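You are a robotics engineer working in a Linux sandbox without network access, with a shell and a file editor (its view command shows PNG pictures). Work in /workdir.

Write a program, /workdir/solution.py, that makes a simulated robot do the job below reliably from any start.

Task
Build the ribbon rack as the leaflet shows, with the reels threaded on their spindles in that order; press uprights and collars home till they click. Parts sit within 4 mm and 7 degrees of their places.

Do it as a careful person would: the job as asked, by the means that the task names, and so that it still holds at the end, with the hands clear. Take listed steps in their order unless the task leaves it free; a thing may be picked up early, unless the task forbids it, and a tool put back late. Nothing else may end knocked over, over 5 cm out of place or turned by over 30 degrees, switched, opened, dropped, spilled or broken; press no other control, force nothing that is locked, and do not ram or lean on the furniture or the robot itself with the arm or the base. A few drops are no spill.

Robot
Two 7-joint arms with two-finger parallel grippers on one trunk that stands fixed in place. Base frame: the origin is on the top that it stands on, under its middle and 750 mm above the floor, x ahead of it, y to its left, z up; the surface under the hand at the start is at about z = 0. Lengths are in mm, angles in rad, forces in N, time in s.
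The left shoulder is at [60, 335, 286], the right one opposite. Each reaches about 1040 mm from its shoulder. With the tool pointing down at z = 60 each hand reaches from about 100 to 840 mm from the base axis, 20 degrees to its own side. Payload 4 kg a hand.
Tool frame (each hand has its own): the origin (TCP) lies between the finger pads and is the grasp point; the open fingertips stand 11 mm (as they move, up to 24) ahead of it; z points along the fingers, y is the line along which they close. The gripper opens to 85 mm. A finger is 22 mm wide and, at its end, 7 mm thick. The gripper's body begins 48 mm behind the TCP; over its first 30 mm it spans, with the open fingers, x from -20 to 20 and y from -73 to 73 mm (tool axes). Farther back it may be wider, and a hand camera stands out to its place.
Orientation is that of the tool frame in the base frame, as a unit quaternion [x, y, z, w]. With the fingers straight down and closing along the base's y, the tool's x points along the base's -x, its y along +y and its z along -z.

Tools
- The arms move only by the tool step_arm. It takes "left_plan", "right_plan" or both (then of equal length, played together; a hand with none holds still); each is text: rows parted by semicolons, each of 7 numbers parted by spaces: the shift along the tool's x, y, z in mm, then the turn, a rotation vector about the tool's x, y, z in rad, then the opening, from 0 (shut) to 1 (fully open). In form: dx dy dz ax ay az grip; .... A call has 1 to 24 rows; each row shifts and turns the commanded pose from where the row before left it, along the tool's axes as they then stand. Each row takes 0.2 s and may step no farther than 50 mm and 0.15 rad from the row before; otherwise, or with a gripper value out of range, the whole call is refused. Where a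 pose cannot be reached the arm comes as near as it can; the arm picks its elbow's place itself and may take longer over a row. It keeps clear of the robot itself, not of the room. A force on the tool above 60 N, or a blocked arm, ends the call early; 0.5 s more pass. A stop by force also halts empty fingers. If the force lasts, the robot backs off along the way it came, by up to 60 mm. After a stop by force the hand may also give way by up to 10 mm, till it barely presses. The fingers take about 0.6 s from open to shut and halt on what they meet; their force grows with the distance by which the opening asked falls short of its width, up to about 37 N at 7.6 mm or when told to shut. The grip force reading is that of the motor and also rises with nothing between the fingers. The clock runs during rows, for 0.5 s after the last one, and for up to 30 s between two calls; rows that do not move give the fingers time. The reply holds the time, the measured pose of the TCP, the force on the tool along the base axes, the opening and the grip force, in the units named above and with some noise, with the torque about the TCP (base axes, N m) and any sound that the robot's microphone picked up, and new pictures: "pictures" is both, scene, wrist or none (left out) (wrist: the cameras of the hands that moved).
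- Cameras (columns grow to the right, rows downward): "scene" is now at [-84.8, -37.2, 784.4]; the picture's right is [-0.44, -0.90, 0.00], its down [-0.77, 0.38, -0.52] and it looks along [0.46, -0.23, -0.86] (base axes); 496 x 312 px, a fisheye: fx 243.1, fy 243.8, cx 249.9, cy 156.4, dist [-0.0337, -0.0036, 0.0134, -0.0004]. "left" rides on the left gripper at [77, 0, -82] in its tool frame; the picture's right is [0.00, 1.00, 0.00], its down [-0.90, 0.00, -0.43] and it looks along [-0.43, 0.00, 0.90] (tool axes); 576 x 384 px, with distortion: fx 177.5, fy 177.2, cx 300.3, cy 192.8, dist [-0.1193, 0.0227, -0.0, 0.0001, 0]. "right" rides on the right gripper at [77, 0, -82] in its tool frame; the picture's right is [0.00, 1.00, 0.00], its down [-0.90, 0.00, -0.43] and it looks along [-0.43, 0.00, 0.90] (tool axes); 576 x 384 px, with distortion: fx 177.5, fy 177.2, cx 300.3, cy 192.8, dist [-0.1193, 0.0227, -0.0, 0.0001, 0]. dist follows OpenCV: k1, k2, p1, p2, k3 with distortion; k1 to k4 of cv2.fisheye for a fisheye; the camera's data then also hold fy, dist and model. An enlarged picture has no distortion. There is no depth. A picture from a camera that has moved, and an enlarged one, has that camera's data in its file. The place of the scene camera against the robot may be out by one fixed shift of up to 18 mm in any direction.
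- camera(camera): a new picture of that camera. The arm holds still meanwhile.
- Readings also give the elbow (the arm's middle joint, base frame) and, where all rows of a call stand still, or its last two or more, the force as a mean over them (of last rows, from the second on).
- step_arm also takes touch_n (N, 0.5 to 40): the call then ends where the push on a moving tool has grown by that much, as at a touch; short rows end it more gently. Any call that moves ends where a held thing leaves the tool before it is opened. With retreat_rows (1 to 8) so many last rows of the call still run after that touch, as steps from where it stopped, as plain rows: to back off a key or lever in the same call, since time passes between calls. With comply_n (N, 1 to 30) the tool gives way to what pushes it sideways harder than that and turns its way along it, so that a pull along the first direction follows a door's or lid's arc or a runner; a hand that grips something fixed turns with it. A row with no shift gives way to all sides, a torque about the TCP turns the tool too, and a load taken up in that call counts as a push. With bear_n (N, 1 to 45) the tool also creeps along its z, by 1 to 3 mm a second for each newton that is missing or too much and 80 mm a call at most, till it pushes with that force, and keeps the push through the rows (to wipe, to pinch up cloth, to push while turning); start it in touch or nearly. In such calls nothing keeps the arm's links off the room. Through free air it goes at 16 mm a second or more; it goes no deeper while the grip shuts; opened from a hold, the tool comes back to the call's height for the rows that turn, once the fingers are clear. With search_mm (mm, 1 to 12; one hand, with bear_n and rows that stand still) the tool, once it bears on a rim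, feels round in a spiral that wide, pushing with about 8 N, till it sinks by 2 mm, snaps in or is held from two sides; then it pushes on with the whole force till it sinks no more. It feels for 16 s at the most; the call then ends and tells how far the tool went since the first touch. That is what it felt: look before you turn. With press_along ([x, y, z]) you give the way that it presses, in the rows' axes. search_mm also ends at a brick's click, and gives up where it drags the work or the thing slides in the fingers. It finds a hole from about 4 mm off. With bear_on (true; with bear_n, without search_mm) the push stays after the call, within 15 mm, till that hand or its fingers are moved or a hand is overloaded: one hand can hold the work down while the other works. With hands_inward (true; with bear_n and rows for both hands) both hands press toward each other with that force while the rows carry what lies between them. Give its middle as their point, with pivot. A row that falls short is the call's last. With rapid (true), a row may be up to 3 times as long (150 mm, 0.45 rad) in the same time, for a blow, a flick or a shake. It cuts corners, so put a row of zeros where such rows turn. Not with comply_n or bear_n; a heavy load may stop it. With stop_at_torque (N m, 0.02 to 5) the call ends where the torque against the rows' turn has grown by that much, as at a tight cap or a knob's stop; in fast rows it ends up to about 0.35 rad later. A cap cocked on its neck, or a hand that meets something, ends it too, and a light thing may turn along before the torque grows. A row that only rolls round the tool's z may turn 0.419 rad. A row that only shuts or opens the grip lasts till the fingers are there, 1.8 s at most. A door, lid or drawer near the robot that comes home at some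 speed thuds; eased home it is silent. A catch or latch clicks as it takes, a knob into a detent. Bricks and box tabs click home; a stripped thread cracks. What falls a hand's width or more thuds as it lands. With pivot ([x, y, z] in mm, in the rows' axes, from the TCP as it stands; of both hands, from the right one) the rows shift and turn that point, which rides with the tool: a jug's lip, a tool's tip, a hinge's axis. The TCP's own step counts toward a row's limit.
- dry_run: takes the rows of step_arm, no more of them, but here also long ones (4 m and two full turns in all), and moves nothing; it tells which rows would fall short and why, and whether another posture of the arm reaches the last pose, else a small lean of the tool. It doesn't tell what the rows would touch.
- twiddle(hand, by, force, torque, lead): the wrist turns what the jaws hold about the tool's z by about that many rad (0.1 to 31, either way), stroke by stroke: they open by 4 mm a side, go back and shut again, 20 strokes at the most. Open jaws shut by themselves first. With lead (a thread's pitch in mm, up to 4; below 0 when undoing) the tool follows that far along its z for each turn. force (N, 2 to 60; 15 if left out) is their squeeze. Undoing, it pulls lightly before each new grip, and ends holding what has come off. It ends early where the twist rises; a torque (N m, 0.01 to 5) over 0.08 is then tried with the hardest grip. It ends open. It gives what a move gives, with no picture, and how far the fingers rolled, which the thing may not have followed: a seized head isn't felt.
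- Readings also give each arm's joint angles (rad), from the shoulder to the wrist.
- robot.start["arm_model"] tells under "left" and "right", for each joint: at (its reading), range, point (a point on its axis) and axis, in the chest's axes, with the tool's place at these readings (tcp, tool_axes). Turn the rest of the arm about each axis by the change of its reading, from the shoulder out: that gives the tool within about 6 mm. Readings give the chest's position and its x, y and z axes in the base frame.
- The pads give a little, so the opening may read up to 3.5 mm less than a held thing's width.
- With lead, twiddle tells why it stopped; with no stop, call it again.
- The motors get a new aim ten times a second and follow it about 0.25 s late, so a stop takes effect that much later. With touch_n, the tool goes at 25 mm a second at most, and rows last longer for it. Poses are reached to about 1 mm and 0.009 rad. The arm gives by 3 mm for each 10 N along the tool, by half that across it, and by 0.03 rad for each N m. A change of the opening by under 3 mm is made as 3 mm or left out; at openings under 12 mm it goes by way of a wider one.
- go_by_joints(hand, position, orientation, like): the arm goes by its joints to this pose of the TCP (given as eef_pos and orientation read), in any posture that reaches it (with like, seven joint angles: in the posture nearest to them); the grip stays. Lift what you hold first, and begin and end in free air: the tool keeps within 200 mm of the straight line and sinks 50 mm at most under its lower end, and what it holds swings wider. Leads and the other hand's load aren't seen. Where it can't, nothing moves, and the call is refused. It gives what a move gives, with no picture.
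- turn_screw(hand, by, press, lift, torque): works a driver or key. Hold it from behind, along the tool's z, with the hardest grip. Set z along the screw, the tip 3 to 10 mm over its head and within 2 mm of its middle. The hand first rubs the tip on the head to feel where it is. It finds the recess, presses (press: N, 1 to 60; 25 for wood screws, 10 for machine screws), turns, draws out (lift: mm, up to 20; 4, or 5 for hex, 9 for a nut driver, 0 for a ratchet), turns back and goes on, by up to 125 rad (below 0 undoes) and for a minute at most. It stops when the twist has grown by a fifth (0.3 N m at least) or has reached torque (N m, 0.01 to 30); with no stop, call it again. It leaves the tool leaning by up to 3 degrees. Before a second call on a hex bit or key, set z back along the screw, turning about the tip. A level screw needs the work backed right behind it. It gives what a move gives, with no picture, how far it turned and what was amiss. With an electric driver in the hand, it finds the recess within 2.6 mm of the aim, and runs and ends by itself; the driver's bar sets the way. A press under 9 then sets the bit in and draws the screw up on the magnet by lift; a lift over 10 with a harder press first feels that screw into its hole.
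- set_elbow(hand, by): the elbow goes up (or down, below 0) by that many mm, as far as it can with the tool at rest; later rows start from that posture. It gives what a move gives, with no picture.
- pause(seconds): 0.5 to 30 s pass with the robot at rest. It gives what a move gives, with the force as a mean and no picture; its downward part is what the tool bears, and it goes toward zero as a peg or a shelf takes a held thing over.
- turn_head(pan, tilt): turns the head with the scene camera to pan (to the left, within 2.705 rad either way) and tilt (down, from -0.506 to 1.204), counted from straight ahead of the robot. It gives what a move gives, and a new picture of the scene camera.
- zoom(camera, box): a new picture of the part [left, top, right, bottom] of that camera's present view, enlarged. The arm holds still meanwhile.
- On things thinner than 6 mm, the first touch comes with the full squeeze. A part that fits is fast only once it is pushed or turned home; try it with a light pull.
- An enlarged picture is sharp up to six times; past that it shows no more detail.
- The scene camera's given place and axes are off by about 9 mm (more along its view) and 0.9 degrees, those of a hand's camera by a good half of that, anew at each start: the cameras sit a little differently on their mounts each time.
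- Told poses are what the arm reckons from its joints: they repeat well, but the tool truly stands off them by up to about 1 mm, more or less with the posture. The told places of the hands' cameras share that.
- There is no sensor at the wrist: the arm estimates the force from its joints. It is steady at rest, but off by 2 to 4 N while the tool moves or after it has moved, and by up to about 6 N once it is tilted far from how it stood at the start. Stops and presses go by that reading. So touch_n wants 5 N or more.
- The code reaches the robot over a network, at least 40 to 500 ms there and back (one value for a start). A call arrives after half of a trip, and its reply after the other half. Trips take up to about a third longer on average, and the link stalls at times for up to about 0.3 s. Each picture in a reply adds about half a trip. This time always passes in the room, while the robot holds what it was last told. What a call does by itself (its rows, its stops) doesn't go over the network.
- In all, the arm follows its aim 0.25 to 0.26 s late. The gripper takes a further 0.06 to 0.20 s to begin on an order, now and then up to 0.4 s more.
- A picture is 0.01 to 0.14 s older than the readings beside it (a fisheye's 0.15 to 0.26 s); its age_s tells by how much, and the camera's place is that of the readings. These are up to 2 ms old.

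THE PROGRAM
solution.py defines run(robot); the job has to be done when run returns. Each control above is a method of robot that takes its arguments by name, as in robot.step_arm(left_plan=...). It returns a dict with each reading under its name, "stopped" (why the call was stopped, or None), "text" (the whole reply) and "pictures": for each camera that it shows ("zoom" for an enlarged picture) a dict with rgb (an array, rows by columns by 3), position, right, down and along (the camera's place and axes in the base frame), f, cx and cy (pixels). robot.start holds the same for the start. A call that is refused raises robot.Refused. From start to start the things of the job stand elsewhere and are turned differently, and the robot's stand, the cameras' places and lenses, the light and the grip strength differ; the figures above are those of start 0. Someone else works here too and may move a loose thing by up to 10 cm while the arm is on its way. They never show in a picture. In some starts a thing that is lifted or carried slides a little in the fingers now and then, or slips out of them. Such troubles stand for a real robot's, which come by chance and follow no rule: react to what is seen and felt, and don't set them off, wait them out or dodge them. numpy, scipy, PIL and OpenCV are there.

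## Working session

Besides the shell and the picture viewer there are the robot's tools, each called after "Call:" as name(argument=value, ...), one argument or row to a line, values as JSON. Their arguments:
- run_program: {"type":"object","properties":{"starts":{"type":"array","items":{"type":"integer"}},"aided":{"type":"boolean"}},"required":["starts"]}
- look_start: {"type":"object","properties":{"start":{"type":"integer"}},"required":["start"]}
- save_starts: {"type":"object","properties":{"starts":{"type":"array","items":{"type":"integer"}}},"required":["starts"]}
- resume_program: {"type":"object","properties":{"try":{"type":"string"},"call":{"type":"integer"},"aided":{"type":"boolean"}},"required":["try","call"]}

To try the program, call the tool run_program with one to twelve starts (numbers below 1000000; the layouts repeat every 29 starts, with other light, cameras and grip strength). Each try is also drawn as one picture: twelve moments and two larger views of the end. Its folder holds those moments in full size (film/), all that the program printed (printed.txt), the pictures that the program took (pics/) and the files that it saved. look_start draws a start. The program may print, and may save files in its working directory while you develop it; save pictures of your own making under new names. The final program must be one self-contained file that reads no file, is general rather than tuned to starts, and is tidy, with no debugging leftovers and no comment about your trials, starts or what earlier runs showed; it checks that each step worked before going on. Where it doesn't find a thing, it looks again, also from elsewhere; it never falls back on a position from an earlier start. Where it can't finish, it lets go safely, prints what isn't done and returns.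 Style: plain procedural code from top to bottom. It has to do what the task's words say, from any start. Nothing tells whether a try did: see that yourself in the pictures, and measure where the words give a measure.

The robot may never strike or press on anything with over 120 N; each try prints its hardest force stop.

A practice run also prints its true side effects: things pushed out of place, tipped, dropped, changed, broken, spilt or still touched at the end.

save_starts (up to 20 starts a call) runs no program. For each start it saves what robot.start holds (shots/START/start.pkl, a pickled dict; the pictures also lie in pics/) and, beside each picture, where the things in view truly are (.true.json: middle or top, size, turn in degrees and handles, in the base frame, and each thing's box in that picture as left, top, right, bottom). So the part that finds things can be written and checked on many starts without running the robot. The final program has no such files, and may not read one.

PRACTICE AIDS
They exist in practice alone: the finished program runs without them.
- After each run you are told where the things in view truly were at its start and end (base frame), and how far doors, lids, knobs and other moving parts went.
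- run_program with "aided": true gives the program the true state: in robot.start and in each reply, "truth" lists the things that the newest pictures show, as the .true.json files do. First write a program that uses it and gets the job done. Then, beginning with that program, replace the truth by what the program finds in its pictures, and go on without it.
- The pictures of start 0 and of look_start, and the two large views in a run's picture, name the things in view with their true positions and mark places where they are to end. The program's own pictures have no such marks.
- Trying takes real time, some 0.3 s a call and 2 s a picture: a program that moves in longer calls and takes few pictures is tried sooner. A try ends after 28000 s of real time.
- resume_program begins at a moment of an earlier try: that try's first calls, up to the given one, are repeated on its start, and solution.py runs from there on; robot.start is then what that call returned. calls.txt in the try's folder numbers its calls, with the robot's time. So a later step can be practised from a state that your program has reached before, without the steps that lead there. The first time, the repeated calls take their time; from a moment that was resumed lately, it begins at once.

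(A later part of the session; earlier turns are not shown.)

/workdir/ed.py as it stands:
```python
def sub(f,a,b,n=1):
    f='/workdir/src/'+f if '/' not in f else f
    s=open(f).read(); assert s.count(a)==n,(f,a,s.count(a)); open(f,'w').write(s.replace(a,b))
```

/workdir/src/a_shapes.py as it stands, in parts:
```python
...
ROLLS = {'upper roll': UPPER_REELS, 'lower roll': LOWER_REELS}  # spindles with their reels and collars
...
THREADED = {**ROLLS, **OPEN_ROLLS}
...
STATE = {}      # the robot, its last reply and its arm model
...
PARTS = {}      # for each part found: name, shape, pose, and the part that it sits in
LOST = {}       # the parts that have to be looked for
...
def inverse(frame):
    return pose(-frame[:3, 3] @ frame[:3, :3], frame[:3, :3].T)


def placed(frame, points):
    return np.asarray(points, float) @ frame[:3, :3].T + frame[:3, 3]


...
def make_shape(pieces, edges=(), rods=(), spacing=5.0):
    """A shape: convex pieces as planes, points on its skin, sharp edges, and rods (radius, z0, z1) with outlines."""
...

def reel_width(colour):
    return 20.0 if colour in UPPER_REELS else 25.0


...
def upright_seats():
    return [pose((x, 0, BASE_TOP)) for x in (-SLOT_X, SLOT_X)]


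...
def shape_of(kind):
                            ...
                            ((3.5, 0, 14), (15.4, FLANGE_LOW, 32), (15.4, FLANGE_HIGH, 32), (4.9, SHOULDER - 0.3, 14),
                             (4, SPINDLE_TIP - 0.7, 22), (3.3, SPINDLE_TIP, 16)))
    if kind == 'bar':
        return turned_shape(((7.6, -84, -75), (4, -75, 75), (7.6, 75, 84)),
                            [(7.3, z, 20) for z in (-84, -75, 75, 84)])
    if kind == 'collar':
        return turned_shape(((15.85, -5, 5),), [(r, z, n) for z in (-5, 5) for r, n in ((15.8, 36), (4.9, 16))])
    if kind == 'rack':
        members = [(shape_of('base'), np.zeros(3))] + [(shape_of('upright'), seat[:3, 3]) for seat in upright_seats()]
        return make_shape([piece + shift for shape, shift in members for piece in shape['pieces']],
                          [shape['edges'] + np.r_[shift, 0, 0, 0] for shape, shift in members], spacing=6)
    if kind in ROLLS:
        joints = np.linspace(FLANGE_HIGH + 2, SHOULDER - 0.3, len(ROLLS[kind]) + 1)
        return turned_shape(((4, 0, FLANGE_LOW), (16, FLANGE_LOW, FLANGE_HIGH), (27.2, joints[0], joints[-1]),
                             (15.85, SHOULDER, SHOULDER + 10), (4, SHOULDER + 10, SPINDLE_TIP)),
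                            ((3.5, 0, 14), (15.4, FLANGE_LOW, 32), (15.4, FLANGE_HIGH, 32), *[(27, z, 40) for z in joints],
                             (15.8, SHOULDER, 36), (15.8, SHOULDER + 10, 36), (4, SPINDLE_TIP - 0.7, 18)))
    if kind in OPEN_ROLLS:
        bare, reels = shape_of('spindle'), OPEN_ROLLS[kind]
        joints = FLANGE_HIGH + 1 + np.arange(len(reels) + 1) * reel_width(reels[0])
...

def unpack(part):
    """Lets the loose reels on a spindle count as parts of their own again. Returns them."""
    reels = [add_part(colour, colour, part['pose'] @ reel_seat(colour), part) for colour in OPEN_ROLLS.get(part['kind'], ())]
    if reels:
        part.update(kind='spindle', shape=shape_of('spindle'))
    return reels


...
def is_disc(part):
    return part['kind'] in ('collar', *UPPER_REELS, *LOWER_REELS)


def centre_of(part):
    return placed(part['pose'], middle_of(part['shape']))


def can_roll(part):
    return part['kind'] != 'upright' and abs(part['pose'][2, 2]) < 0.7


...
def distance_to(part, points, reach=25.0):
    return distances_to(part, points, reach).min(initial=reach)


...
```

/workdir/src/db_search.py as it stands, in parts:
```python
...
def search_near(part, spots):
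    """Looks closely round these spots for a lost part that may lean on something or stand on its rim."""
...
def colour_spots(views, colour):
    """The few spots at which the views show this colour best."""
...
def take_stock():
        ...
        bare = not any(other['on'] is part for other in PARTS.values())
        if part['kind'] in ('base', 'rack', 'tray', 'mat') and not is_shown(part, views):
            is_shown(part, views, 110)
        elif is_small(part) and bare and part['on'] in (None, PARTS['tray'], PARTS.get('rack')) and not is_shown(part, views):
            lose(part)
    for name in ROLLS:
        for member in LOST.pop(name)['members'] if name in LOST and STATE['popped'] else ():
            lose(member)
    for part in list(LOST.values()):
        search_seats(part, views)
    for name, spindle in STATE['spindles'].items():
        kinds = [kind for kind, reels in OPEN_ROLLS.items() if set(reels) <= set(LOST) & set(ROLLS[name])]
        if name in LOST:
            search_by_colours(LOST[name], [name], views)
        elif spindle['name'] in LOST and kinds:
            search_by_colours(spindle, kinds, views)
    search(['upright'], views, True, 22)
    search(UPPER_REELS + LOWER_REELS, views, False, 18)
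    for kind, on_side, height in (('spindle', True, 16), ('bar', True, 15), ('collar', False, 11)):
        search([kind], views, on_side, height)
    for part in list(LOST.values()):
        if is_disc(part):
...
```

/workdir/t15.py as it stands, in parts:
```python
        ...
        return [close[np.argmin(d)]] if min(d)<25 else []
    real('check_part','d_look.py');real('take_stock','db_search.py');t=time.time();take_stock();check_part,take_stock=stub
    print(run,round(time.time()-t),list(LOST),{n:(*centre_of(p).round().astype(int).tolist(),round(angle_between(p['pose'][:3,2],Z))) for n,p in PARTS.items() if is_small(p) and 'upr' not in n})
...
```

```bash
cd /workdir; cat src/e_handle.py src/g_main.py src/z_dev.py dev.py devdrop.py devopen.py
```

```text
# ---------------------------------------------------------------- choosing grips

def round_grip(part, height, pitch, beyond):
    """Fingers across a round part at this height, pitched off its axis, with the tips so far beyond that axis."""
    return pose((0, 0, height)) @ downward(0, pitch) @ pose((0, 0, beyond - fingertip(grip_width(part))))


def edge_grip(face, pitch, y, side):
    """Fingers on the tenon and the horns of an upright with this face up; the pads' lowest corners are at this y."""
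    cos, sin = np.cos(np.radians(pitch)), np.sin(np.radians(pitch))
    along, up = np.array([-face * cos, sin, 0]), np.array([face * sin, cos, 0])
    return pose((-5.3 * face, y, 23) + 11 * up - fingertip(70) * along, np.c_[side * up, np.cross(along, side * up), along])


def upright_grips(part):
    if is_flat(part):
        return [(abs(pitch - 25) / 5, edge_grip(np.sign(part['pose'][2, 0]), pitch, y, side))
                for pitch, y in ((15, -20), (30, -17.5), (45, -11.6)) for side in (1, -1)]
    spots = {(18, 66): 0, (55, 70): 8, (-28, 25): 10, (20, 15): 12, (58, 20): 12}
    return [(spots[spot] + abs(pitch) / 5 + cost, pose((0, *spot)) @ spun(X, pitch) @ downward(yaw))
            for spot in spots for pitch in range(-75, 166, 15) for cost, yaw in ((0, 90), (6, -90))]


def grips_of(part):
    """Ways to hold the part: cost, and the tool's pose in the part's axes."""
    kind = part['kind']
    if kind == 'upright':
        return upright_grips(part)
    if is_disc(part) and abs(part['pose'][2, 2]) < 0.7:
        return [(pitch / 10, round_grip(part, 0, pitch, 3)) for pitch in (35, 45, 55)]
    if is_disc(part):
        best, depth = 0 if kind == 'collar' else 27, part['shape']['high'][2] - 1.5
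        return [(abs(pitch - best) / 2 + less ** 2, round_grip(part, 0, pitch, (depth - less - 11 * np.sin(lean)) / np.cos(lean)))
                for pitch, lean in ((0, 0), (14, 0.244), (27, 0.471)) for less in (0, 1.5, 3)
                if depth - less - 11 * np.sin(lean) > -1]
    if kind == 'bar':
        heights, pitches, depths = {0: 0, -22: 3, 22: 3, -40: 6, 40: 6}, {60: 1, 90: 0, 120: 1}, {6: 0, 4: 2, 2.5: 5}
    elif kind in ROLLS:
        heights, depths = {72: 0, 58: 3, 90: 4}, {18: 0, 13: 8, 8: 20, 4: 35}
        pitches = {72: 0, 85: 1, 60: 3, 48: 8, 110: 6, 130: 12, -72: 8, -110: 6, -130: 12}
    else:
        heights, depths = {50: 0, 75: 1, 105: 4} if kind == 'spindle' else {138: 0}, {8: 0, 5: 2, 2: 6}
        pitches = {-55: 0, -63: 1, -72: 3, 55: 25, 100: 20, 125: 20}
    return [(heights[height] + pitches[pitch] + depths[depth], round_grip(part, height, pitch, depth))
            for height, pitch, depth in product(heights, pitches, depths)]


def spins_of(part, step):
    """The turns that leave the part as it is."""
    flips = (0, 180) if is_disc(part) or part['kind'] == 'bar' else (0,)
    angles = (0,) if part['kind'] == 'upright' else range(0, 360, step)
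    return [spun(Z, angle) @ spun(X, flip) for flip in flips for angle in angles]


def awkwardness(hand, tool):
    """A cost for stretching far and for leaning the tool; infinite where the pose is out of the question."""
    stretch = np.linalg.norm(placed(tool, (0, 0, -309)) - STATE['shoulders'][hand])
    lean = angle_between(tool[:3, 2], -Z)
    return np.inf if stretch > 726 or lean > 88 else (max(0, stretch - 660) / 20) ** 2 + lean / 20


def tightness(room):
    return np.inf if room < 1 else max(0, 7 - room) ** 2


def backed(tool, by):
    return tool @ pose((0, 0, -by))


def varied(ways):
    """The ways, cheapest first, without those that differ little from a cheaper one."""
    chosen = []
    for cost, tool in sorted(ways, key=lambda way: way[0]):
        if all(gap(tool, other)[1] > 20 for _, other in chosen):
            chosen.append((cost, tool))
    return chosen


def opening_for(part, tool):
    """How far the fingers open to come to this pose on the part, less where it is tight; and the room that leaves."""
    path, ways = [backed(tool, by) for by in (0, 12, 35, 70)], []
    for spare in (SPARE_OPENING, TIGHT_OPENING):
        ways.append((grip_width(part) + spare, clearance(path, grip_width(part) + spare, None, (), 5)))
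        if ways[-1][1] > 2:
            break
    return max(ways, key=lambda way: way[1])


def ways_to_take(hand, part, grip):
    """Tool poses with this grip on the part, each with its cost; those that have gone wrong before cost more."""
    ways = []
    for spin in spins_of(part, 15 if abs(part['pose'][2, 2]) > 0.7 else 5):
        tool = part['pose'] @ spin @ grip
        cost = awkwardness(hand, tool) + gap(HANDS[hand]['aim'], tool)[1] / 90
        if cost < np.inf:
            room = clearance([tool, shifted(tool, 20 * Z)], grip_width(part), None, [part['name']], 7)
            cost += tightness(room if room < 1 else min(room, 1.4 * opening_for(part, tool)[1]))
        if cost < np.inf:
            ways.append((cost + 10 * sum(max(gap(tool, failed)) < 25 for failed in STATE['failed']), tool))
    return varied(ways)


def stops_in(tool, place):
    """The corners of the tool's path from the entry above a place to this pose, at which the part sits in it."""
    on = place['on']['pose']
    return [on @ move @ inverse(on) @ tool for move in place['way']] + [tool]


def way_in(tool, place, step=3.0):
    stops = stops_in(tool, place)
    return stops[:1] + [frame for a, b in zip(stops, stops[1:]) for frame in between(a, b, step)]


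def way_out(tool, place):
    return between(tool, backed(tool, 60) if place['seat'][2, 2] < 0.5 else stops_in(tool, place)[0], 11)


def ways_to_put(hand, part, in_hand, place):
    """Tool poses that put the part in its place, with any spin about its axis, each with its cost."""
    ways, width = [], grip_width(part)
    for spin in spins_of(part, 15 if place['seat'][2, 2] > 0.5 else 5):
        tool = place['on']['pose'] @ place['seat'] @ spin @ inverse(in_hand)
        cost = awkwardness(hand, tool) + awkwardness(hand, stops_in(tool, place)[0]) / 4
        if cost < np.inf:
            room = clearance([tool] + way_out(tool, place)[::2], width + TIGHT_OPENING, None, [part['name']], 7)
            cost += tightness(room if room < 1 else clearance(way_in(tool, place, 12), width, None, [part['name']], room))
        if cost < np.inf:
            ways.append((cost, tool))
    return sorted(ways, key=lambda way: way[0])


def lookout_for(tool, place):
    """Beside the entry, so that the held part does not hide its place from the camera."""
    return shifted(stops_in(tool, place)[0], -place['aside'] * unit(tool[:3, 0] * (1, 1, 0)))


def can_carry(hand, joints, start, tool, place, opening, load):
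    found = route(hand, joints, start, lookout_for(tool, place), opening, load)
    return found is not None and follow(hand, found[1], way_in(tool, place, 30)) is not None


def choose_grip(part, place, hands):
    """The hand and its pose on the part that get the part to its place with the most room and ease."""
    width, arrivals = grip_width(part), {}
    queue = [(8 * rank + cost + 3, hand, grip, None, None) for rank, hand in enumerate(hands) for cost, grip in grips_of(part)]
    for _ in range(700):
        if not queue:
            break
        queue.sort(key=lambda option: -option[0])
        cost, hand, grip, take, put = queue.pop()
        if take is None:
            takes = ways_to_take(hand, part, grip)[:8]
            puts = varied(ways_to_put(hand, part, inverse(grip), place)) if takes else []
            queue += [(cost - 3 + a + b + gap(take, put)[1] / 90, hand, grip, take, put) for a, take in takes for b, put in puts]
            continue
        lifted, key = shifted(take, LIFT * Z), (hand, take.tobytes())
        if key not in arrivals:
            found = route(hand, reading(hand, 'joint angles'), HANDS[hand]['aim'], backed(take, 70), opening_for(part, take)[0], None)
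            arrivals[key] = found and follow(hand, found[1], between(backed(take, 70), take) + between(take, lifted))
        if arrivals[key] is not None:
            part['hand'] = hand
            fits = can_carry(hand, arrivals[key], lifted, put, place, width, (part['shape'], inverse(grip)))
            del part['hand']
            if fits:
                return hand, inverse(part['pose']) @ take
    raise NoWay(f"there is no way to get the {part['name']} to its place")
# ---------------------------------------------------------------- the job

def begin(robot):
    start = robot.start
    STATE.update(robot=robot, reply=start, chest=np.array(start['chest position']), clicks=0, popped=False, rounds=0,
                 takes=[], failed=[], spindles={},
                 arms={hand: {key: np.array(value) for key, value in model.items()} for hand, model in start['arm_model'].items()})
    STATE['shoulders'] = {hand: STATE['chest'] + model['point'][1] for hand, model in STATE['arms'].items()}
    for hand in ('left', 'right'):
        lens = start['pictures'][hand]
        HANDS[hand] = {'aim': tool_pose(hand), 'axes': tool_pose(hand)[:3, :3], 'grip': 1.0, 'held': None, 'lens': lens,
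                       'correction': np.eye(4), 'mount': inverse(tool_pose(hand)) @ camera_of(lens)}


def get_bearings():
    """Finds the large things, and learns from the base how the cameras sit on the hands."""
    for hand in HANDS:
        rise(hand, HIGH - HANDS[hand]['aim'][2, 3])
        park(hand)
    views = find_bench()
    tray = PARTS['tray']
    for i in (0, 1):
        add_part(f'upright {i + 1}', 'upright', tray['pose'] @ pose((*HOLDER_SLOTS[i], HOLDER_TOP)), tray)
        add_part(f'spindle {i + 1}', 'spindle', tray['pose'] @ stand_seats()[i], tray)
    add_part('bar', 'bar', tray['pose'] @ pose(CRADLE) @ spun(Y, 90), tray)
    for name in (*UPPER_REELS, *LOWER_REELS, 'collar 1', 'collar 2'):
        lose(new_part(name, name.split()[0], pose()))
    for hand in ('left', 'right'):
        park(other_hand(hand))
        calibrate(hand)
    for name in ('tray', 'mat', 'leaflet'):
        if name in PARTS:
            move_part(PARTS[name], refit(PARTS[name], views, 16)[0])


def join(name, members):
    """From now on these parts count as one, which lies as the first of them does."""
    for member in members:
        del PARTS[member['name']]
    add_part(name, name, members[0]['pose'], members[0]['on'])['members'] = members


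def remaining(kind):
    return [part for part in (*PARTS.values(), *LOST.values()) if part['kind'] == kind]


def set_uprights():
    base, heel = PARTS['base'], pose((0, SLOT_Y + 50, BASE_TOP - 12))
    way = [pose((0, y, z)) @ heel @ spun(X, -tilt) @ inverse(heel)
           for y, z, tilt in ((-3.5, 22, 6), (-3.5, 6, 6), (1.5, 6, 6), (1, 6, 0))]
    uprights = [attempt(fill, place_on(base, seat, way, 5, click=True), [f'upright {number}'], ('right', 'left'))
                for number, seat in zip((1, 2), upright_seats()[::-1])]
    join('rack', [base, *uprights])


def stand_spindle(name):
    """Stands a spindle for this roll in the stand's inner hole, with room all round it, and returns it."""
    tray = PARTS['tray']
    place = place_on(tray, stand_seats()[0], [pose(26 * Z)], 6)
    foot = placed(tray['pose'] @ place['seat'], (0, 0, 30))
    spindle = STATE['spindles'].get(name) or min(
        remaining('spindle'), key=lambda part: distance_to(part, [foot], 500) + 1e3 * (part['name'] in LOST))
    STATE['spindles'][name] = fill(place, [spindle['name']], ('right', 'left'))
    for part in list(PARTS.values()):
        skin = placed(part['pose'], part['shape']['skin'])
        if part is not spindle and is_small(part) and distance_to(spindle, skin[skin[:, 2] > STAND_TOP + 8], 70) < 65:
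            lay_aside(part)
    unpack(spindle)
    return spindle


def make_roll(name):
    """Threads the reels on a spindle and locks them with a collar."""
    spindle = attempt(stand_spindle, name)
    members = [spindle]
    for colour in ROLLS[name]:
        depth = SPINDLE_TIP - reel_seat(colour)[2, 3] + reel_width(colour) / 2
        place = place_on(spindle, shifted(reel_seat(colour), 2 * Z), [pose((depth + 7) * Z)], 4, aside=55)
        members.append(attempt(fill, place, [colour], ('left', 'right')))
        members[-1]['pose'] = spindle['pose'] @ reel_seat(colour)
    place = place_on(spindle, pose((0, 0, SHOULDER + 5)), [pose(34 * Z)], 15, aside=40, click=True)
    members.append(attempt(fill, place, [collar['name'] for collar in remaining('collar')], ('right', 'left')))
    join(name, members)
    STATE['popped'] = False


def mount_roll(name):
    """Makes the roll and lays it in the rack; once more, should it come apart on the way."""
    for _ in range(3):
        make_roll(name)
        with suppress(CameApart):
            return lay_in_rack(name)
    raise Trouble(f'the {name} keeps coming apart')


def lay_in_rack(name):
    notch, middle, way = {'upper roll': (UPPER_NOTCH, 74.6, [(0, 0, 40)]),
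                          'lower roll': (LOWER_NOTCH, 74.6, [(0, -14, 55), (0, 0, 6)]),
                          'bar': (BAR_NOTCH, 0, [(0, -10, 40), (0, 0, 6)])}[name]
    attempt(fill, place_on(PARTS['rack'], notch_seat(notch, middle), [pose(stop) for stop in way], 4), [name], ('right', 'left'))


def check_rack():
    """Looks the rack over, and lays back in whatever has come out of its notches."""
    take_stock()
    for name in (*ROLLS, 'bar'):
        lay_in_rack(name)


def run(robot):
    begin(robot)
    steps = [('finding the parts', get_bearings), ('taking stock', take_stock), ('setting the uprights', set_uprights)]
    steps += [(f'threading and laying in the {name}', mount_roll, name) for name in ROLLS]
    steps += [('laying in the bar', lay_in_rack, 'bar'), ('the last look', check_rack)]
    try:
        while steps:
            steps[0][1](*steps[0][2:])
            del steps[0]
        print('The rack is built.')
    except (Trouble, CameApart, robot.Refused) as trouble:
        print(f"Stopped, because {trouble}. Not done: {', '.join(step[0] for step in steps)}.")
    try:
        free_hands()
        for hand in HANDS:
            park(hand)
    except (Trouble, robot.Refused) as trouble:
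        print(f'The hands are not parked: {trouble}.')


# ================================================================ development only
import pickle, time, traceback, os
np.set_printoptions(precision=1, suppress=True, linewidth=200)
LOG = []; SHEET = []; CASES = []; CALLS = [0]
def log(*a): LOG.append(f"[{CALLS[0]} t{STATE['reply']['t']}] " + ' '.join(str(x) for x in a))
class Counting:
    def __init__(s, r): s.r = r; s.start = r.start; s.Refused = r.Refused
    def __getattr__(s, n):
        def f(**k):
            CALLS[0] += 1; r = getattr(s.r, n)(**k)
            if 'left_eef_pos' in r:
                h = k.get('hand') or ('left' if 'left_plan' in k else 'right')
                snd = [l for l in r['text'].split('\n') if not l.startswith(('t:', 'left', 'right', 'chest', 'head'))]
                opts = {a: b for a, b in k.items() if 'plan' not in a and a != 'hand'} if n == 'step_arm' else ''
                LOG.append(f"  {CALLS[0]} {n} {h} {k.get(h+'_plan','').count(';')+1}r {opts or ''} t{r['t']} p{r[h+'_eef_pos']} e{np.array(r[h+'_eef_pos'])-HANDS[h]['aim'][:3,3]} F{r[h+'_wrist_force']} w{r[h+'_gripper_width']} q{np.array(r[h+'_joint angles'])} {' '.join(snd)[:200]}")
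            return r
        return f
def draw(view, part, frame, text):
    im = np.ascontiguousarray(np.clip(view['rgb'], 0, 255).astype(np.uint8))
    for u, v in pixels(view, placed(frame, edges_in(view, part, frame)[:, :3])): cv2.circle(im, (int(u * 16), int(v * 16)), 14, (0, 255, 0), -1, cv2.LINE_AA, 4)
    cv2.putText(im, text, (3, 15), 0, 0.5, (0, 255, 255), 1)
    return im
def state_now():
    return {'PARTS': {n: {k: (v['name'] if k == 'on' and v else v) for k, v in p.items() if k not in ('shape', 'taken_from', 'seats', 'members')} for n, p in PARTS.items()},
            'HANDS': {h: {k: (v['name'] if k == 'held' and v else v) for k, v in s.items() if k != 'lens'} for h, s in HANDS.items()},
            'arms': STATE['arms'], 'shoulders': STATE['shoulders'], 'chest': STATE['chest'], 'calls': CALLS[0],
            'reply': {k: v for k, v in STATE['reply'].items() if k not in ('pictures', 'truth', 'arm_model')}}
PICS = []
def keep_case(tag, name=None, views=()):
    ids = []
    for v in views:
        if 'id' not in v:
            v['id'] = len(PICS); PICS.append(dict({k: x for k, x in v.items() if k != 'brass'}, rgb=cv2.imencode('.jpg', np.clip(v['rgb'] + .5, 0, 255).astype(np.uint8), [1, 97, cv2.IMWRITE_JPEG_SAMPLING_FACTOR, cv2.IMWRITE_JPEG_SAMPLING_FACTOR_444])[1]))
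        ids.append(v['id'])
    CASES.append(dict(state_now(), tag=tag, name=name, views=ids)); return len(CASES) - 1
def note(n, tag, part, before, frame, share, views):
    m = move_between(before, frame)
    text = f"{len(SHEET)} k{n} c{CALLS[0]} {tag} {part['name']} {share:.2f} d{m[:3]} r{np.degrees(m[3:])}"
    log('fit', text, 'at', frame[:3, 3])
    view = max(views, key=lambda v: len(edges_in(v, part, frame)))
    SHEET.append(cv2.imencode('.jpg', draw(view, part, frame, text)[..., ::-1], [1, 88])[1])
_refit, _check_held, _best_fit, _look_round, _find_bench, _choose_grip, _fit_camera = refit, check_held, best_fit, look_round, find_bench, choose_grip, fit_camera
LAST = {}
def best_fit(part, views, *a, **k):
    LAST['fit'] = r = _best_fit(part, views, *a, **k); LAST['views'] = views; return r
def refit(part, views, *a):
    n = keep_case('refit', part['name'], views); r = _refit(part, views, *a); note(n, 'rest', part, part['pose'], *r, views); return r
def check_held(hand):
    part = HANDS[hand]['held']; before = part['pose']; state = state_now(); r = _check_held(hand)
    n = keep_case('held', part['name'], LAST['views']); CASES[n].update(state); note(n, 'held', part, before, *LAST['fit'], LAST['views']); return r
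def look_round(*a):
    r = _look_round(*a); log('look_round case', keep_case('round', None, r), len(r)); return r
def find_bench():
    r = _find_bench(); log('bench case', keep_case('bench', None, r), {n: (p['pose'][:2, 3], round(yaw_of(p['pose']))) for n, p in PARTS.items()}); return r
def fit_camera(hand, part, views):
    n = keep_case('camera', hand, views); r = _fit_camera(hand, part, views); m = move_between(np.eye(4), HANDS[hand]['correction']); log('camera', n, hand, r, m[:3], np.degrees(m[3:]) * 10); return r
def choose_grip(part, place, hands):
    n = keep_case('grip', part['name']); CASES[n]['place'] = dict(place, on=place['on']['name']); t = time.process_time()
    h, g = _choose_grip(part, place, hands); log('grip case', n, part['name'], h, 'pitch', round(angle_between(g[:3, 2], -Z)), 'z', round(g[2, 3]), 'cpu', round(time.process_time() - t, 1)); return h, g
_look_closely, _look_down, _take_stock = look_closely, look_down, take_stock
def look_down(*a):
    r = _look_down(*a); LAST['down'] = LAST.get('down', []) + r; return r
def look_closely(part, ray):
    LAST['down'] = []; before = part['pose']; state = state_now(); r = _look_closely(part, ray)
    n = keep_case('close', part['name'], LAST['down']); CASES[n].update(state, ray=ray, before=before, kind=part['kind'])
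    for v in LAST['down']: note(n, 'close', part, before, part['pose'], fit(part, [v], freedom(2, 0.5), 2.0)[1], [v]); log('colour', colour_of(v, part) * (1, 100, 100))
    log('close', part['name'], r, len(LAST['down'])); return r
def take_stock():
    _take_stock(); log('stock', keep_case('stock'), 'LOST', list(LOST), {n: (placed(p['pose'], middle_of(p['shape'])).round().tolist(), round(angle_between(p['pose'][:3, 2], Z))) for n, p in PARTS.items() if is_small(p)})
_fit_fallen = fit_fallen
def fit_fallen(part, views, guesses):
    n = keep_case('fallen', part['name'], views); CASES[n].update(kind=part['kind'], spot=part.get('last_seen')); r = _fit_fallen(part, views, guesses)
    note(n, 'fallen ' + part['kind'].split()[-1], part, r[0], *r, views)
    if part['kind'] in THREADED: log('colours', colour_share(part, views, r[0][None]) * 100)
    return r
DROPS = {}
_travel = travel
def travel(hand, goal):
    part = HANDS[hand]['held']
    if part is not None and DROPS.get(part['name']) is not None:
        f = DROPS.pop(part['name']); found = route(hand, reading(hand, 'joint angles'), HANDS[hand]['aim'], goal, opening_now(hand), load_of(hand))
        play(hand, found[0][:max(1, round(f * len(found[0])))]); log('TEST DROP', part['name'], f, centre_of(part)); print('test drop', part['name'], centre_of(part).round())
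        set_opening(hand, grip_width(part) + 14); set_opening(hand, 0)
    return _travel(hand, goal)
_init = Trouble.__init__
def _logged(s, *a): log('TROUBLE', *a); _init(s, *a)
Trouble.__init__ = _logged
_run = globals().get('run')
def run(robot):
    robot = Counting(robot); t0 = time.time()
    try: dev(robot)
    except Exception:
        print(traceback.format_exc()[-600:]); print('\n'.join(l[:200] for l in LOG[-2:]))
    finally:
        print('cpu', round(time.process_time()))
        open('log.txt', 'w').write('\n'.join(LOG)); pickle.dump(SHEET, open('sheet.pkl', 'wb')); pickle.dump((CASES, PICS), open('cases.pkl', 'wb'))
def dev(robot):
    _run(robot)
def dev(robot):
    rng = np.random.default_rng(int(abs(robot.start['left_eef_pos'][0]) * 10) + SEED)
    for name, p in CHANCE.items():
        f = rng.choice([rng.uniform(0.1, 0.4), rng.uniform(0.1, 1.0)])
        if rng.uniform() < p: DROPS[name] = f
    _run(robot)
SEED = 0
CHANCE = {'upright 1': 0.0, 'upright 2': 0.0, 'upper roll': 1.0, 'lower roll': 1.0, 'bar': 1.0}
def dev(robot):
    rng = np.random.default_rng(int(abs(robot.start['left_eef_pos'][0]) * 10) + SEED)
    begin(robot); get_bearings(); take_stock()
    name = list(ROLLS)[rng.integers(2)]
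    for k in sorted(rng.choice(len(ROLLS[name]), 3, replace=False) + 1):
        spindle = attempt(stand_spindle, name)
        for colour in ROLLS[name][:k]:
            depth = SPINDLE_TIP - reel_seat(colour)[2, 3] + reel_width(colour) / 2
            place = place_on(spindle, shifted(reel_seat(colour), 2 * Z), [pose((depth + 7) * Z)], 4, aside=55)
            attempt(fill, place, [colour], ('left', 'right'))
        for colour in ROLLS[name][:k]: del PARTS[colour]
        kind = f'spindle with reels up to {colour}'; spindle.update(kind=kind, shape=shape_of(kind))
        DROPS[spindle['name']] = rng.uniform(0.65, 1.0)
        try:
            places = free_places(spindle); rng.shuffle(places)
            for place in places:
                with suppress(NoWay): lay_down(pick_up(spindle, place, ('right', 'left')), [place]); break
        except Trouble as t: print(k, colour, t)
        free_hands(); take_stock(); print('found', spindle['name'] in PARTS, spindle['kind'].split()[-1], centre_of(spindle).round(), list(LOST))
    attempt(stand_spindle, name); print('stood')
SEED = 0
```

```bash
cd /workdir; cat src/f_steps.py
```

```text
# ---------------------------------------------------------------- taking and putting

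def place_on(on, seat, way, entered, aside=0, click=False):
    """A seat in another part, the way to it as moves off the seat, and from how far above it on a part counts as being in."""
    return {'on': on, 'seat': seat, 'way': way, 'entered': entered, 'aside': aside, 'click': click, 'clicks': STATE['clicks']}


def free_place(frame):
    return dict(place_on(PARTS['tray'], inverse(PARTS['tray']['pose']) @ frame, [pose(LIFT * Z)], LIFT), free=True)


def free_places(part):
    """Some places on the bench where the part can rest in a handy way: the roomiest and nearest first.

    An upright is stood on its back edge, from where it can be taken by its faces.
    """
    middle, width, places = middle_of(part['shape']), grip_width(part), []
    if part['kind'] == 'upright':
        lying, grip, width = spun(X, -90), pose((0, 18, 66)) @ spun(X, 30) @ downward(90), 12
    elif is_disc(part):
        lying, grip = pose(), round_grip(part, 0, 0, 0)
    else:
        tilt, pitch = (95, -55) if part['kind'] == 'spindle' else (90, -90)
        lying, grip = spun(Y, tilt), round_grip(part, middle[2], pitch, 0)
    lying = lying @ pose(-middle)
    lying = shifted(lying, (MAT_TOP + 1 - placed(lying, part['shape']['skin'])[:, 2].min()) * Z)
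    hole = (PARTS['tray']['pose'] @ stand_seats()[0])[:3, 3]
    for x, y, yaw in product(range(-390, 360, 25), range(-110, 101, 25), range(0, 360, 45)):
        frame = bench_axes() @ pose((x, y, 0)) @ spun(Z, yaw) @ lying
        cost = min(awkwardness(hand, backed(frame @ grip, 70)) for hand in HANDS)
        if cost < 4 and distance_to(dict(part, pose=frame), [hole], 60) > 55:
            room = clearance([shifted(frame @ grip, 8 * Z)], width + SPARE_OPENING, (part['shape'], inverse(grip)), [part['name']], 30)
            if room > 10:
                corners = outline_of(dict(part, pose=frame))
                step = np.ptp(ground_under(corners + 8 * np.sign(corners - corners.mean(0))))
                places.append((np.hypot(*(frame[:2, 3] - (centre_of(part)[:2] + hole[:2]) / 2)) / 15 + cost + min(step, 8) - room, frame))
    return [free_place(frame) for _, frame in sorted(places, key=lambda place: place[0])[:60:3]]


def approach(part, place, hands):
    """Brings an open hand close to the part, and measures where that lies. Returns the hand and its grip."""
    for _ in range(3):
        hand, grip = choose_grip(part, place, hands)
        planned = part['pose'] @ grip
        STATE['takes'] = [planned]
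        park(other_hand(hand))
        set_opening(hand, opening_for(part, planned)[0])
        if not travel(hand, backed(planned, 70)):
            raise Trouble(f"there is no way to the {part['name']}")
        views = [snap_part(hand, part)]
        if part['on'] is PARTS['tray']:
            check_part(part['on'], views)
        if not check_part(part, views):
            raise Trouble(f"the {part['name']} is not where it was")
        distance, angle = gap(planned, part['pose'] @ grip)
        if distance < 4 and angle < 4:
            break
    return hand, grip


def pick_up(part, place, hands):
    """Takes the part so that it can go to its place. Returns the hand."""
    hand, grip = approach(part, place, hands)
    tool, opening = backed(part['pose'] @ grip, -1.5 if part.pop('missed', False) else 0), opening_now(hand)
    go_straight(hand, backed(tool, 35))
    left = feel_to(hand, tool)
    if left > 5:
        go_straight(hand, backed(tool, 70))
        raise Trouble(f"something is in the way of the {part['name']}")
    if left > 1:
        tool = backed(tool, left + 0.5)
        go_straight(hand, tool)
    set_opening(hand, 0)
    if not grips(hand, part):
        part['missed'] = not is_disc(part)
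        set_opening(hand, opening)
        go_straight(hand, backed(tool, 70))
        raise Trouble(f"the fingers missed the {part['name']}")
    HANDS[hand]['held'] = part
    seats = seats_at(part['pose'], part['on']) + ([] if 'free' in place else [(place['on'], place['seat'])])
    part.update(hand=hand, in_hand=inverse(tool) @ part['pose'], on=None, taken_from=(part['pose'], part['on']), seats=seats)
    go_straight(hand, shifted(tool, LIFT * Z), 6)
    return hand


def let_go(hand, on):
    part = HANDS[hand]['held']
    set_opening(hand, grip_width(part) + TIGHT_OPENING)
    HANDS[hand]['held'] = None
    release(part, on)


def carry_to(hand, place):
    """Carries the held part to the entry of its place. Returns the tool's pose with the part home, or None."""
    part, width = HANDS[hand]['held'], grip_width(HANDS[hand]['held'])
    ways = ways_to_put(hand, part, part['in_hand'], place)
    for _, tool in sorted(ways, key=lambda way: way[0] + gap(HANDS[hand]['aim'], way[1])[1] / 90):
        if can_carry(hand, reading(hand, 'joint angles'), HANDS[hand]['aim'], tool, place, width, load_of(hand)):
            travel(hand, lookout_for(tool, place))
            return tool
    return None


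def line_up(hand, place):
    """Carries the held part to its place and measures both. Returns the tool's pose with the part home."""
    part = HANDS[hand]['held']
    for _ in range(3):
        tool = carry_to(hand, place)
        if tool is None:
            raise Trouble(f"there is no way to carry the {part['name']}")
        seat = inverse(place['on']['pose']) @ tool @ part['in_hand']
        if not check_held(hand):
            raise Trouble(f"the {part['name']} lies badly in the fingers")
        if not check_part(place['on'], [snap_part(hand, place['on'])]):
            raise Trouble(f"the {place['on']['name']} is not where it was")
        measured = place['on']['pose'] @ seat @ inverse(part['in_hand'])
        if gap(measured, tool)[0] < 6 and gap(measured, tool)[1] < 4:
            break
    return measured


def short_of(hand, tool):
    return reading(hand, 'eef_pos')[2] - tool[2, 3]


def tap_about(hand, tool, entered, offsets):
    """Lowers the held part at these offsets from the pose, one after another, till it slides in. Returns whether it does."""
    for offset in offsets:
        goal, height = shifted(tool, offset), short_of(hand, tool) + 4
        rise(hand, tool[2, 3] + height - HANDS[hand]['aim'][2, 3])
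        go_exactly(hand, shifted(goal, height * Z))
        if feel_to(hand, goal, 9) < entered:
            return True
    return False


def tap_round(hand, tool, entered):
    """Gets the held part off a rim that would go along with it if it rubbed. Returns whether it is in."""
    ways = [placed(spun(Z, angle), unit(tool[:3, 0] * (1, 1, 0))) for angle in (180, 0, 120, -120, 60, -60)]
    return tap_about(hand, tool, entered, [far * way for far in (1.2, 2.4) for way in ways])


def tap_along_sight(hand, tool, entered):
    """Gets the foot of the held spindle from the top of the stand into the hole. Returns whether it is in.

    A picture tells well in which direction the foot lies, and the top that it touches tells how far away.
    """
    state, part = HANDS[hand], HANDS[hand]['held']
    seat = tool @ part['in_hand']
    if not check_held(hand):
        return False
    sight = part['pose'][:3, 3] - (tool_pose(hand) @ state['mount'] @ state['correction'])[:3, 3]
    touching = shifted(part['pose'], sight * (seat[2, 3] + FLANGE_LOW - part['pose'][2, 3]) / sight[2])
    offsets = [far * unit(sight * (1, 1, 0)) for far in (0, 1.6, -1.6, 3.2, -3.2)]
    return tap_about(hand, seat @ inverse(touching) @ tool_pose(hand), entered, offsets)


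def circle_for_hole(hand, tool, entered):
    """Feels round in spirals for as long as the held part sinks. Returns whether it is in."""
    state, before = HANDS[hand], np.inf
    while entered < short_of(hand, tool) < before - 2:
        before = short_of(hand, tool)
        play(hand, [state['aim']] * 3, bear_n=9, search_mm=4, press_along=(-state['aim'][2, :3]).tolist())
        state['aim'] = shifted(tool_pose(hand), -max(0, reading(hand, 'wrist_force')[2]) / 2 * Z)
        feel_to(hand, shifted(state['aim'], -short_of(hand, tool) * Z), 9)
    return short_of(hand, tool) <= entered


def tip_into(hand, tool, place):
    """Dips the back end of a tenon into its slot, draws it to the slot's end, and levels it. Returns whether it is in."""
    for offset in (0, 1.2, -1.2, 0, 2.4, -2.4):
        above, dipped, drawn, level, home = stops_in(shifted(tool, offset * place['on']['pose'][:3, 0]), place)
        go_exactly(hand, above)
        if feel_to(hand, dipped) < 3:
            play(hand, between(HANDS[hand]['aim'], drawn, 1.5) + between(drawn, level, 2))
            if feel_to(hand, home, 11) < place['entered']:
                return True
            break
    rise(hand, 22 - short_of(hand, tool))
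    return False


def lower_into(hand, tool, place):
    """Lowers the held part into its place, and feels for the hole if it meets the rim. Returns whether it is in."""
    state, part, path, entered = HANDS[hand], HANDS[hand]['held'], way_in(tool, place), place['entered']
    go_exactly(hand, path[0])
    play(hand, path[1:], touch_n=6)
    if short_of(hand, tool) > entered:
        play(hand, [frame for frame in path if frame[2, 3] < state['aim'][2, 3]] or path[-1:], touch_n=11)
    if is_disc(part) or part['kind'] in OPEN_ROLLS:
        feel_for_hole = tap_round
    else:
        feel_for_hole = tap_along_sight if part['kind'] == 'spindle' else circle_for_hole
    if short_of(hand, tool) <= entered or feel_for_hole(hand, tool, entered):
        return True
    rise(hand, 3)
    play(hand, [frame for frame in path[::-1] if short_of(hand, frame) < -2] or [state['aim']])
    return False


def press(hand, most):
    """Pushes down harder and harder, till it clicks or up to this force."""
    start, clicks = tool_pose(hand), STATE['clicks']
    aim = HANDS[hand]['aim']
    for _ in range(14):
        aim = shifted(aim, -np.clip((most + 2 - reading(hand, 'wrist_force')[2]) / 2, 1, 4) * Z)
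        if play(hand, between(HANDS[hand]['aim'], aim, 2.5) + [aim]) or STATE['clicks'] > clicks:
            break
        if reading(hand, 'wrist_force')[2] > most or reading(hand, 'eef_pos')[2] < start[2, 3] - 10:
            break
    go_straight(hand, shifted(HANDS[hand]['aim'], (reading(hand, 'eef_pos')[2] - HANDS[hand]['aim'][2, 3]) * Z), 6)


def press_from_above(hand, part, place):
    """Presses a part home with the fingertips on top of it, unless it stands too high to be in its place."""
    if part['kind'] == 'upright':
        opening, spot = 0, pose((0, LOWER_NOTCH[0] - 1, 58))
    else:
        opening, spot = 12, pose((0, 0, 5))
    tool = pointed(pose(placed(part['pose'] @ spot, (0, 0, fingertip(opening))), HANDS[hand]['aim'][:3, :3]), -Z)
    rise(hand, 55 if part['kind'] == 'upright' else 30)
    set_opening(hand, opening)
    if travel(hand, shifted(tool, 25 * Z)):
        if feel_to(hand, shifted(tool, -3 * Z)) < place['entered'] + 4:
            press(hand, 52)
        go_straight(hand, shifted(tool, 30 * Z))


def carry(part, place, hands):
    """Takes the part to its place and lets go of it there. Returns the hand."""
    hand = pick_up(part, place, hands)
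    insert = tip_into if part['kind'] == 'upright' else lower_into
    if not any(insert(hand, line_up(hand, place), place) for _ in range(3)):
        raise Trouble(f"the {part['name']} does not go in")
    if part['kind'] == 'upright' and STATE['clicks'] == place['clicks']:
        press(hand, 22)
    let_go(hand, place['on'])
    part['pose'] = place['on']['pose'] @ place['seat']
    play(hand, way_out(HANDS[hand]['aim'], place))
    if place['on']['kind'] in ('base', 'rack'):
        check_part(place['on'], [snap_part(hand, place['on'])])
    if not place['click'] and not (check_part(part, [snap_part(hand, part)]) and sits_in(part, place)):
        lose(part)
        raise Trouble(f"the {part['name']} does not sit right")
    return hand


def put(part, place, hands):
    """Gets the part into its place, and makes sure by the click or by a look that it sits there."""
    if not (part['on'] is place['on'] if place['click'] else sits_in(part, place)):
        hands = [carry(part, place, hands)] * 2
    part['on'] = place['on']
    for hand in hands:
        if place['click'] and STATE['clicks'] == place['clicks']:
            park(other_hand(hand))
            press_from_above(hand, part, place)
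    if place['click'] and STATE['clicks'] == place['clicks']:
        part['on'] = None
        raise Trouble(f"the {part['name']} did not click")
    return part


def sits_in(part, place):
    seat = place['on']['pose'] @ place['seat']
    askew = min(angle_between((part['pose'] @ spin)[:3, 2], seat[:3, 2]) for spin in spins_of(part, 360))
    return gap(part['pose'], seat)[0] < 5 and askew < 6


def set_down(hand):
    """Lowers the held part till it rests, lets go of it, and draws the hand away."""
    part = HANDS[hand]['held']
    skin = placed(part['pose'], part['shape']['skin'])
    goal = shifted(HANDS[hand]['aim'], -max(0, (skin[:, 2] - ground_under(skin)).min() + 2) * Z)
    if feel_to(hand, goal) > 5:
        feel_to(hand, goal, 10)
    let_go(hand, None)
    part['pose'] = settled(part, Z)
    play(hand, between(HANDS[hand]['aim'], backed(HANDS[hand]['aim'], 70)))


def lay_down(hand, places):
    """Sets the held part down on the first of these places that it can get to, or else right below."""
    for place in places:
        if carry_to(hand, place) is not None:
            check_held(hand)
            carry_to(hand, place)
            break
    set_down(hand)


@contextmanager
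def as_if_at(part, frame):
    """For planning: the part has this pose for the while."""
    real, part['pose'] = part['pose'], frame
    try:
        yield
    finally:
        part['pose'] = real


def cost_to_take(part):
    return min([cost + way[0] for cost, grip in grips_of(part) for hand in HANDS for way in ways_to_take(hand, part, grip)],
               default=np.inf)


def lay_aside(part, goal=None):
    """Lays the part on a free place of the bench; with a goal, on one from where it can get there."""
    places = free_places(part) if cost_to_take(part) < np.inf else []
    hands = sorted(HANDS, key=lambda hand: np.linalg.norm(centre_of(part) - STATE['shoulders'][hand]))
    for place in places:
        with suppress(NoWay):
            if goal is not None:
                choose_grip(part, place, hands)
                with as_if_at(part, place['on']['pose'] @ place['seat']):
                    choose_grip(part, goal, hands)
            return lay_down(pick_up(part, place, hands), [place, *places])
    raise NoWay(f"there is no way to lay the {part['name']} aside")


def strokes(part):
    """Ways to roll or slide a lying part to where it can be taken: cost, hand, the tool's pose on it, and the move."""
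    skin, axis, found = placed(part['pose'], part['shape']['skin']), part['pose'][:3, 2], []
    top = skin.mean(0)
    top[2] = skin[np.argsort(np.hypot(*(skin - top)[:, :2].T))[:20], 2].max() + fingertip(0)
    across = np.degrees(np.arctan2(axis[1], axis[0])) + 90
    for bearing, length in product(range(0, 360, 180 if can_roll(part) else 90), (14, 28)):
        move = placed(spun(Z, across + bearing), length * X)
        if all(distance_to(other, skin + move + Z) > 0 for other in PARTS.values() if other is not part):
            with as_if_at(part, shifted(part['pose'], move)):
                cost = cost_to_take(part) + length
            for hand, yaw in product(HANDS, range(0, 360, 90)):
                tool = shifted(downward(across + yaw), top)
                if clearance([tool, shifted(tool, move), shifted(tool, 2 * move)], 0, None, [part['name']]) > 2:
                    found.append((cost + awkwardness(hand, tool) + yaw % 180 / 20, hand, tool, move))
    return sorted([stroke for stroke in found if stroke[0] < np.inf], key=lambda stroke: stroke[0])


def drag(part):
    """Draws a part that is hemmed in a little aside, with the shut fingertips on top of it."""
    gearing = 1.5 if part['kind'] == 'bar' else 1.9 if can_roll(part) else 1.0      # what rolls goes less far than the hand
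    for _, hand, tool, move in strokes(part):
        park(other_hand(hand))
        set_opening(hand, 0)
        if travel(hand, shifted(tool, LIFT * Z)):
            if 1 < feel_to(hand, shifted(tool, -6 * Z)) < 12:
                play(hand, between(HANDS[hand]['aim'], shifted(HANDS[hand]['aim'], gearing * move), 2.5), bear_n=8)
                HANDS[hand]['aim'], part['pose'] = tool_pose(hand), shifted(part['pose'], move)
            return rise(hand, 2 * LIFT)
    raise Trouble(f"the {part['name']} cannot be taken")


def make_way(part, goal):
    """Lays the part where it is easier to take; if it is hemmed in, a neighbour goes instead, or it is dragged."""
    skin = placed(part['pose'], part['shape']['skin'])
    loose = [other for other in PARTS.values()
             if other is not part and other['on'] is None and is_small(other) and distance_to(other, skin, 40) < 30]
    for each in [part] + sorted(loose, key=lambda other: distance_to(other, skin, 40)):
        with suppress(NoWay):
            return lay_aside(each, goal if each is part else None)
    return drag(part)


def put_back(hand):
    """Gets rid of the held part: an upright goes back into its slot, anything else is laid down."""
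    part = HANDS[hand]['held']
    frame, on = part['taken_from']
    place = dict(free_place(frame), entered=6)
    if part['kind'] == 'upright' and on is not None and carry_to(hand, place) is not None:
        check_held(hand)
        is_in = lower_into(hand, frame @ inverse(part['in_hand']), place)
        set_down(hand)
        part['on'] = on if is_in else None
    else:
        lay_down(hand, ([place] if on is None else []) + free_places(part))


def free_hands():
    """Sets down what the hands hold, and takes them up out of the work."""
    for hand, state in HANDS.items():
        for _ in range(2):
            try:
                if state['held'] is not None:
                    put_back(hand)
                rise(hand, 200 - state['aim'][2, 3])
                break
            except Trouble as trouble:
                print(f'While clearing the hands: {trouble}.')


def attempt(step, *details):
    """Does the step, and takes stock anew whenever that goes wrong. Returns what the step returns."""
    for _ in range(6):
        try:
            return step(*details)
        except Trouble as trouble:
            print(f'Looking again: {trouble}.')
            STATE['failed'] += STATE['takes']
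            free_hands()
            take_stock()
    return step(*details)


def fill(place, names, hands):
    """Puts one of these like parts in the place, making way for that if need be. Returns the part."""
    known = [PARTS[name] for name in names if name in PARTS]
    if not known:
        raise Trouble(f'the {names[0]} is not to be seen') if names[0] in LOST else CameApart(f'the {names[0]} came apart')
    seat = place['on']['pose'] @ place['seat']
    known = [part for part in known if part['on'] is place['on'] and gap(part['pose'], seat)[0] < 20] or known
    for _ in range(3):
        for part in known:
            with suppress(NoWay):
                return put(part, place, hands)
        make_way(known[0], place)
        for hand in HANDS:
            park(hand)
    return put(known[0], place, hands)
```

```bash
cd /workdir; cp -r src src_025; cat > /tmp/p.py <<'EOF'
exec(open('/tmp/e3.py').read())
sub('a_shapes.py','''def reel_width(colour):''','''def united(shape, others):
    """The shape, grown by others: pairs of a shape and its pose in the first one's axes."""
    pieces = [placed(frame, piece) for other, frame in others for piece in other['pieces']]
    edges = [np.c_[placed(frame, other['edges'][:, :3]), other['edges'][:, 3:] @ frame[:3, :3].T] for other, frame in others]
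    return make_shape(shape['pieces'] + pieces, [shape['edges'], *edges], shape['rods'], 6)


def reel_width(colour):''')
sub('a_shapes.py','''        members = [(shape_of('base'), np.zeros(3))] + [(shape_of('upright'), seat[:3, 3]) for seat in upright_seats()]
        return make_shape([piece + shift for shape, shift in members for piece in shape['pieces']],
                          [shape['edges'] + np.r_[shift, 0, 0, 0] for shape, shift in members], spacing=6)
''','''        return united(shape_of('base'), [(shape_of('upright'), seat) for seat in upright_seats()])
''')
sub('a_shapes.py','''def unpack(part):''','''def pack(spindle, colours):
    """Lets a lying spindle count as one part with those of its reels that it passes through."""
    for reel in [PARTS[colour] for colour in colours if colour in PARTS and spindle['name'] in PARTS and can_roll(spindle)]:
        if distance_to(spindle, [centre_of(reel)]) < 2:
            del PARTS[reel['name']]
            spindle.update(kind=f"spindle with reels up to {reel['name']}",
                           shape=united(spindle['shape'], [(reel['shape'], inverse(spindle['pose']) @ reel['pose'])]))


def unpack(part):''')
sub('db_search.py','''    for part in list(LOST.values()):
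        if is_disc(part):
            search_near(part, colour_spots(views, part['kind']))
        elif part['kind'] not in THREADED and 'taken_from' in part:
            search_near(part, [part['last_seen']])
''','''    for part in sorted(LOST.values(), key=is_disc, reverse=True):
        if is_disc(part):
            search_near(part, colour_spots(views, part['kind']))
        elif part['kind'] not in THREADED and 'taken_from' in part:
            search_near(part, [part['last_seen']])
    for name, spindle in STATE['spindles'].items():
        pack(spindle, ROLLS[name])
''')
sub('f_steps.py','''    part.update(hand=hand, in_hand=inverse(tool) @ part['pose'], on=None, taken_from=(part['pose'], part['on']), seats=seats)
''','''    part.update(hand=hand, in_hand=inverse(tool) @ part['pose'], on=None, taken_from=(part['pose'], part['on']), seats=seats,
                shape=shape_of(part['kind']))
''')
EOF
python3 /tmp/p.py; python3 mk.py dev.py; rm -rf src_026; cp -r src src_026
```

```text
2341 lines ['a_shapes.py', 'b_motion.py', 'c_vision.py', 'd_look.py', 'da_survey.py', 'db_search.py', 'e_handle.py', 'f_steps.py', 'g_main.py', 'z_dev.py']
```

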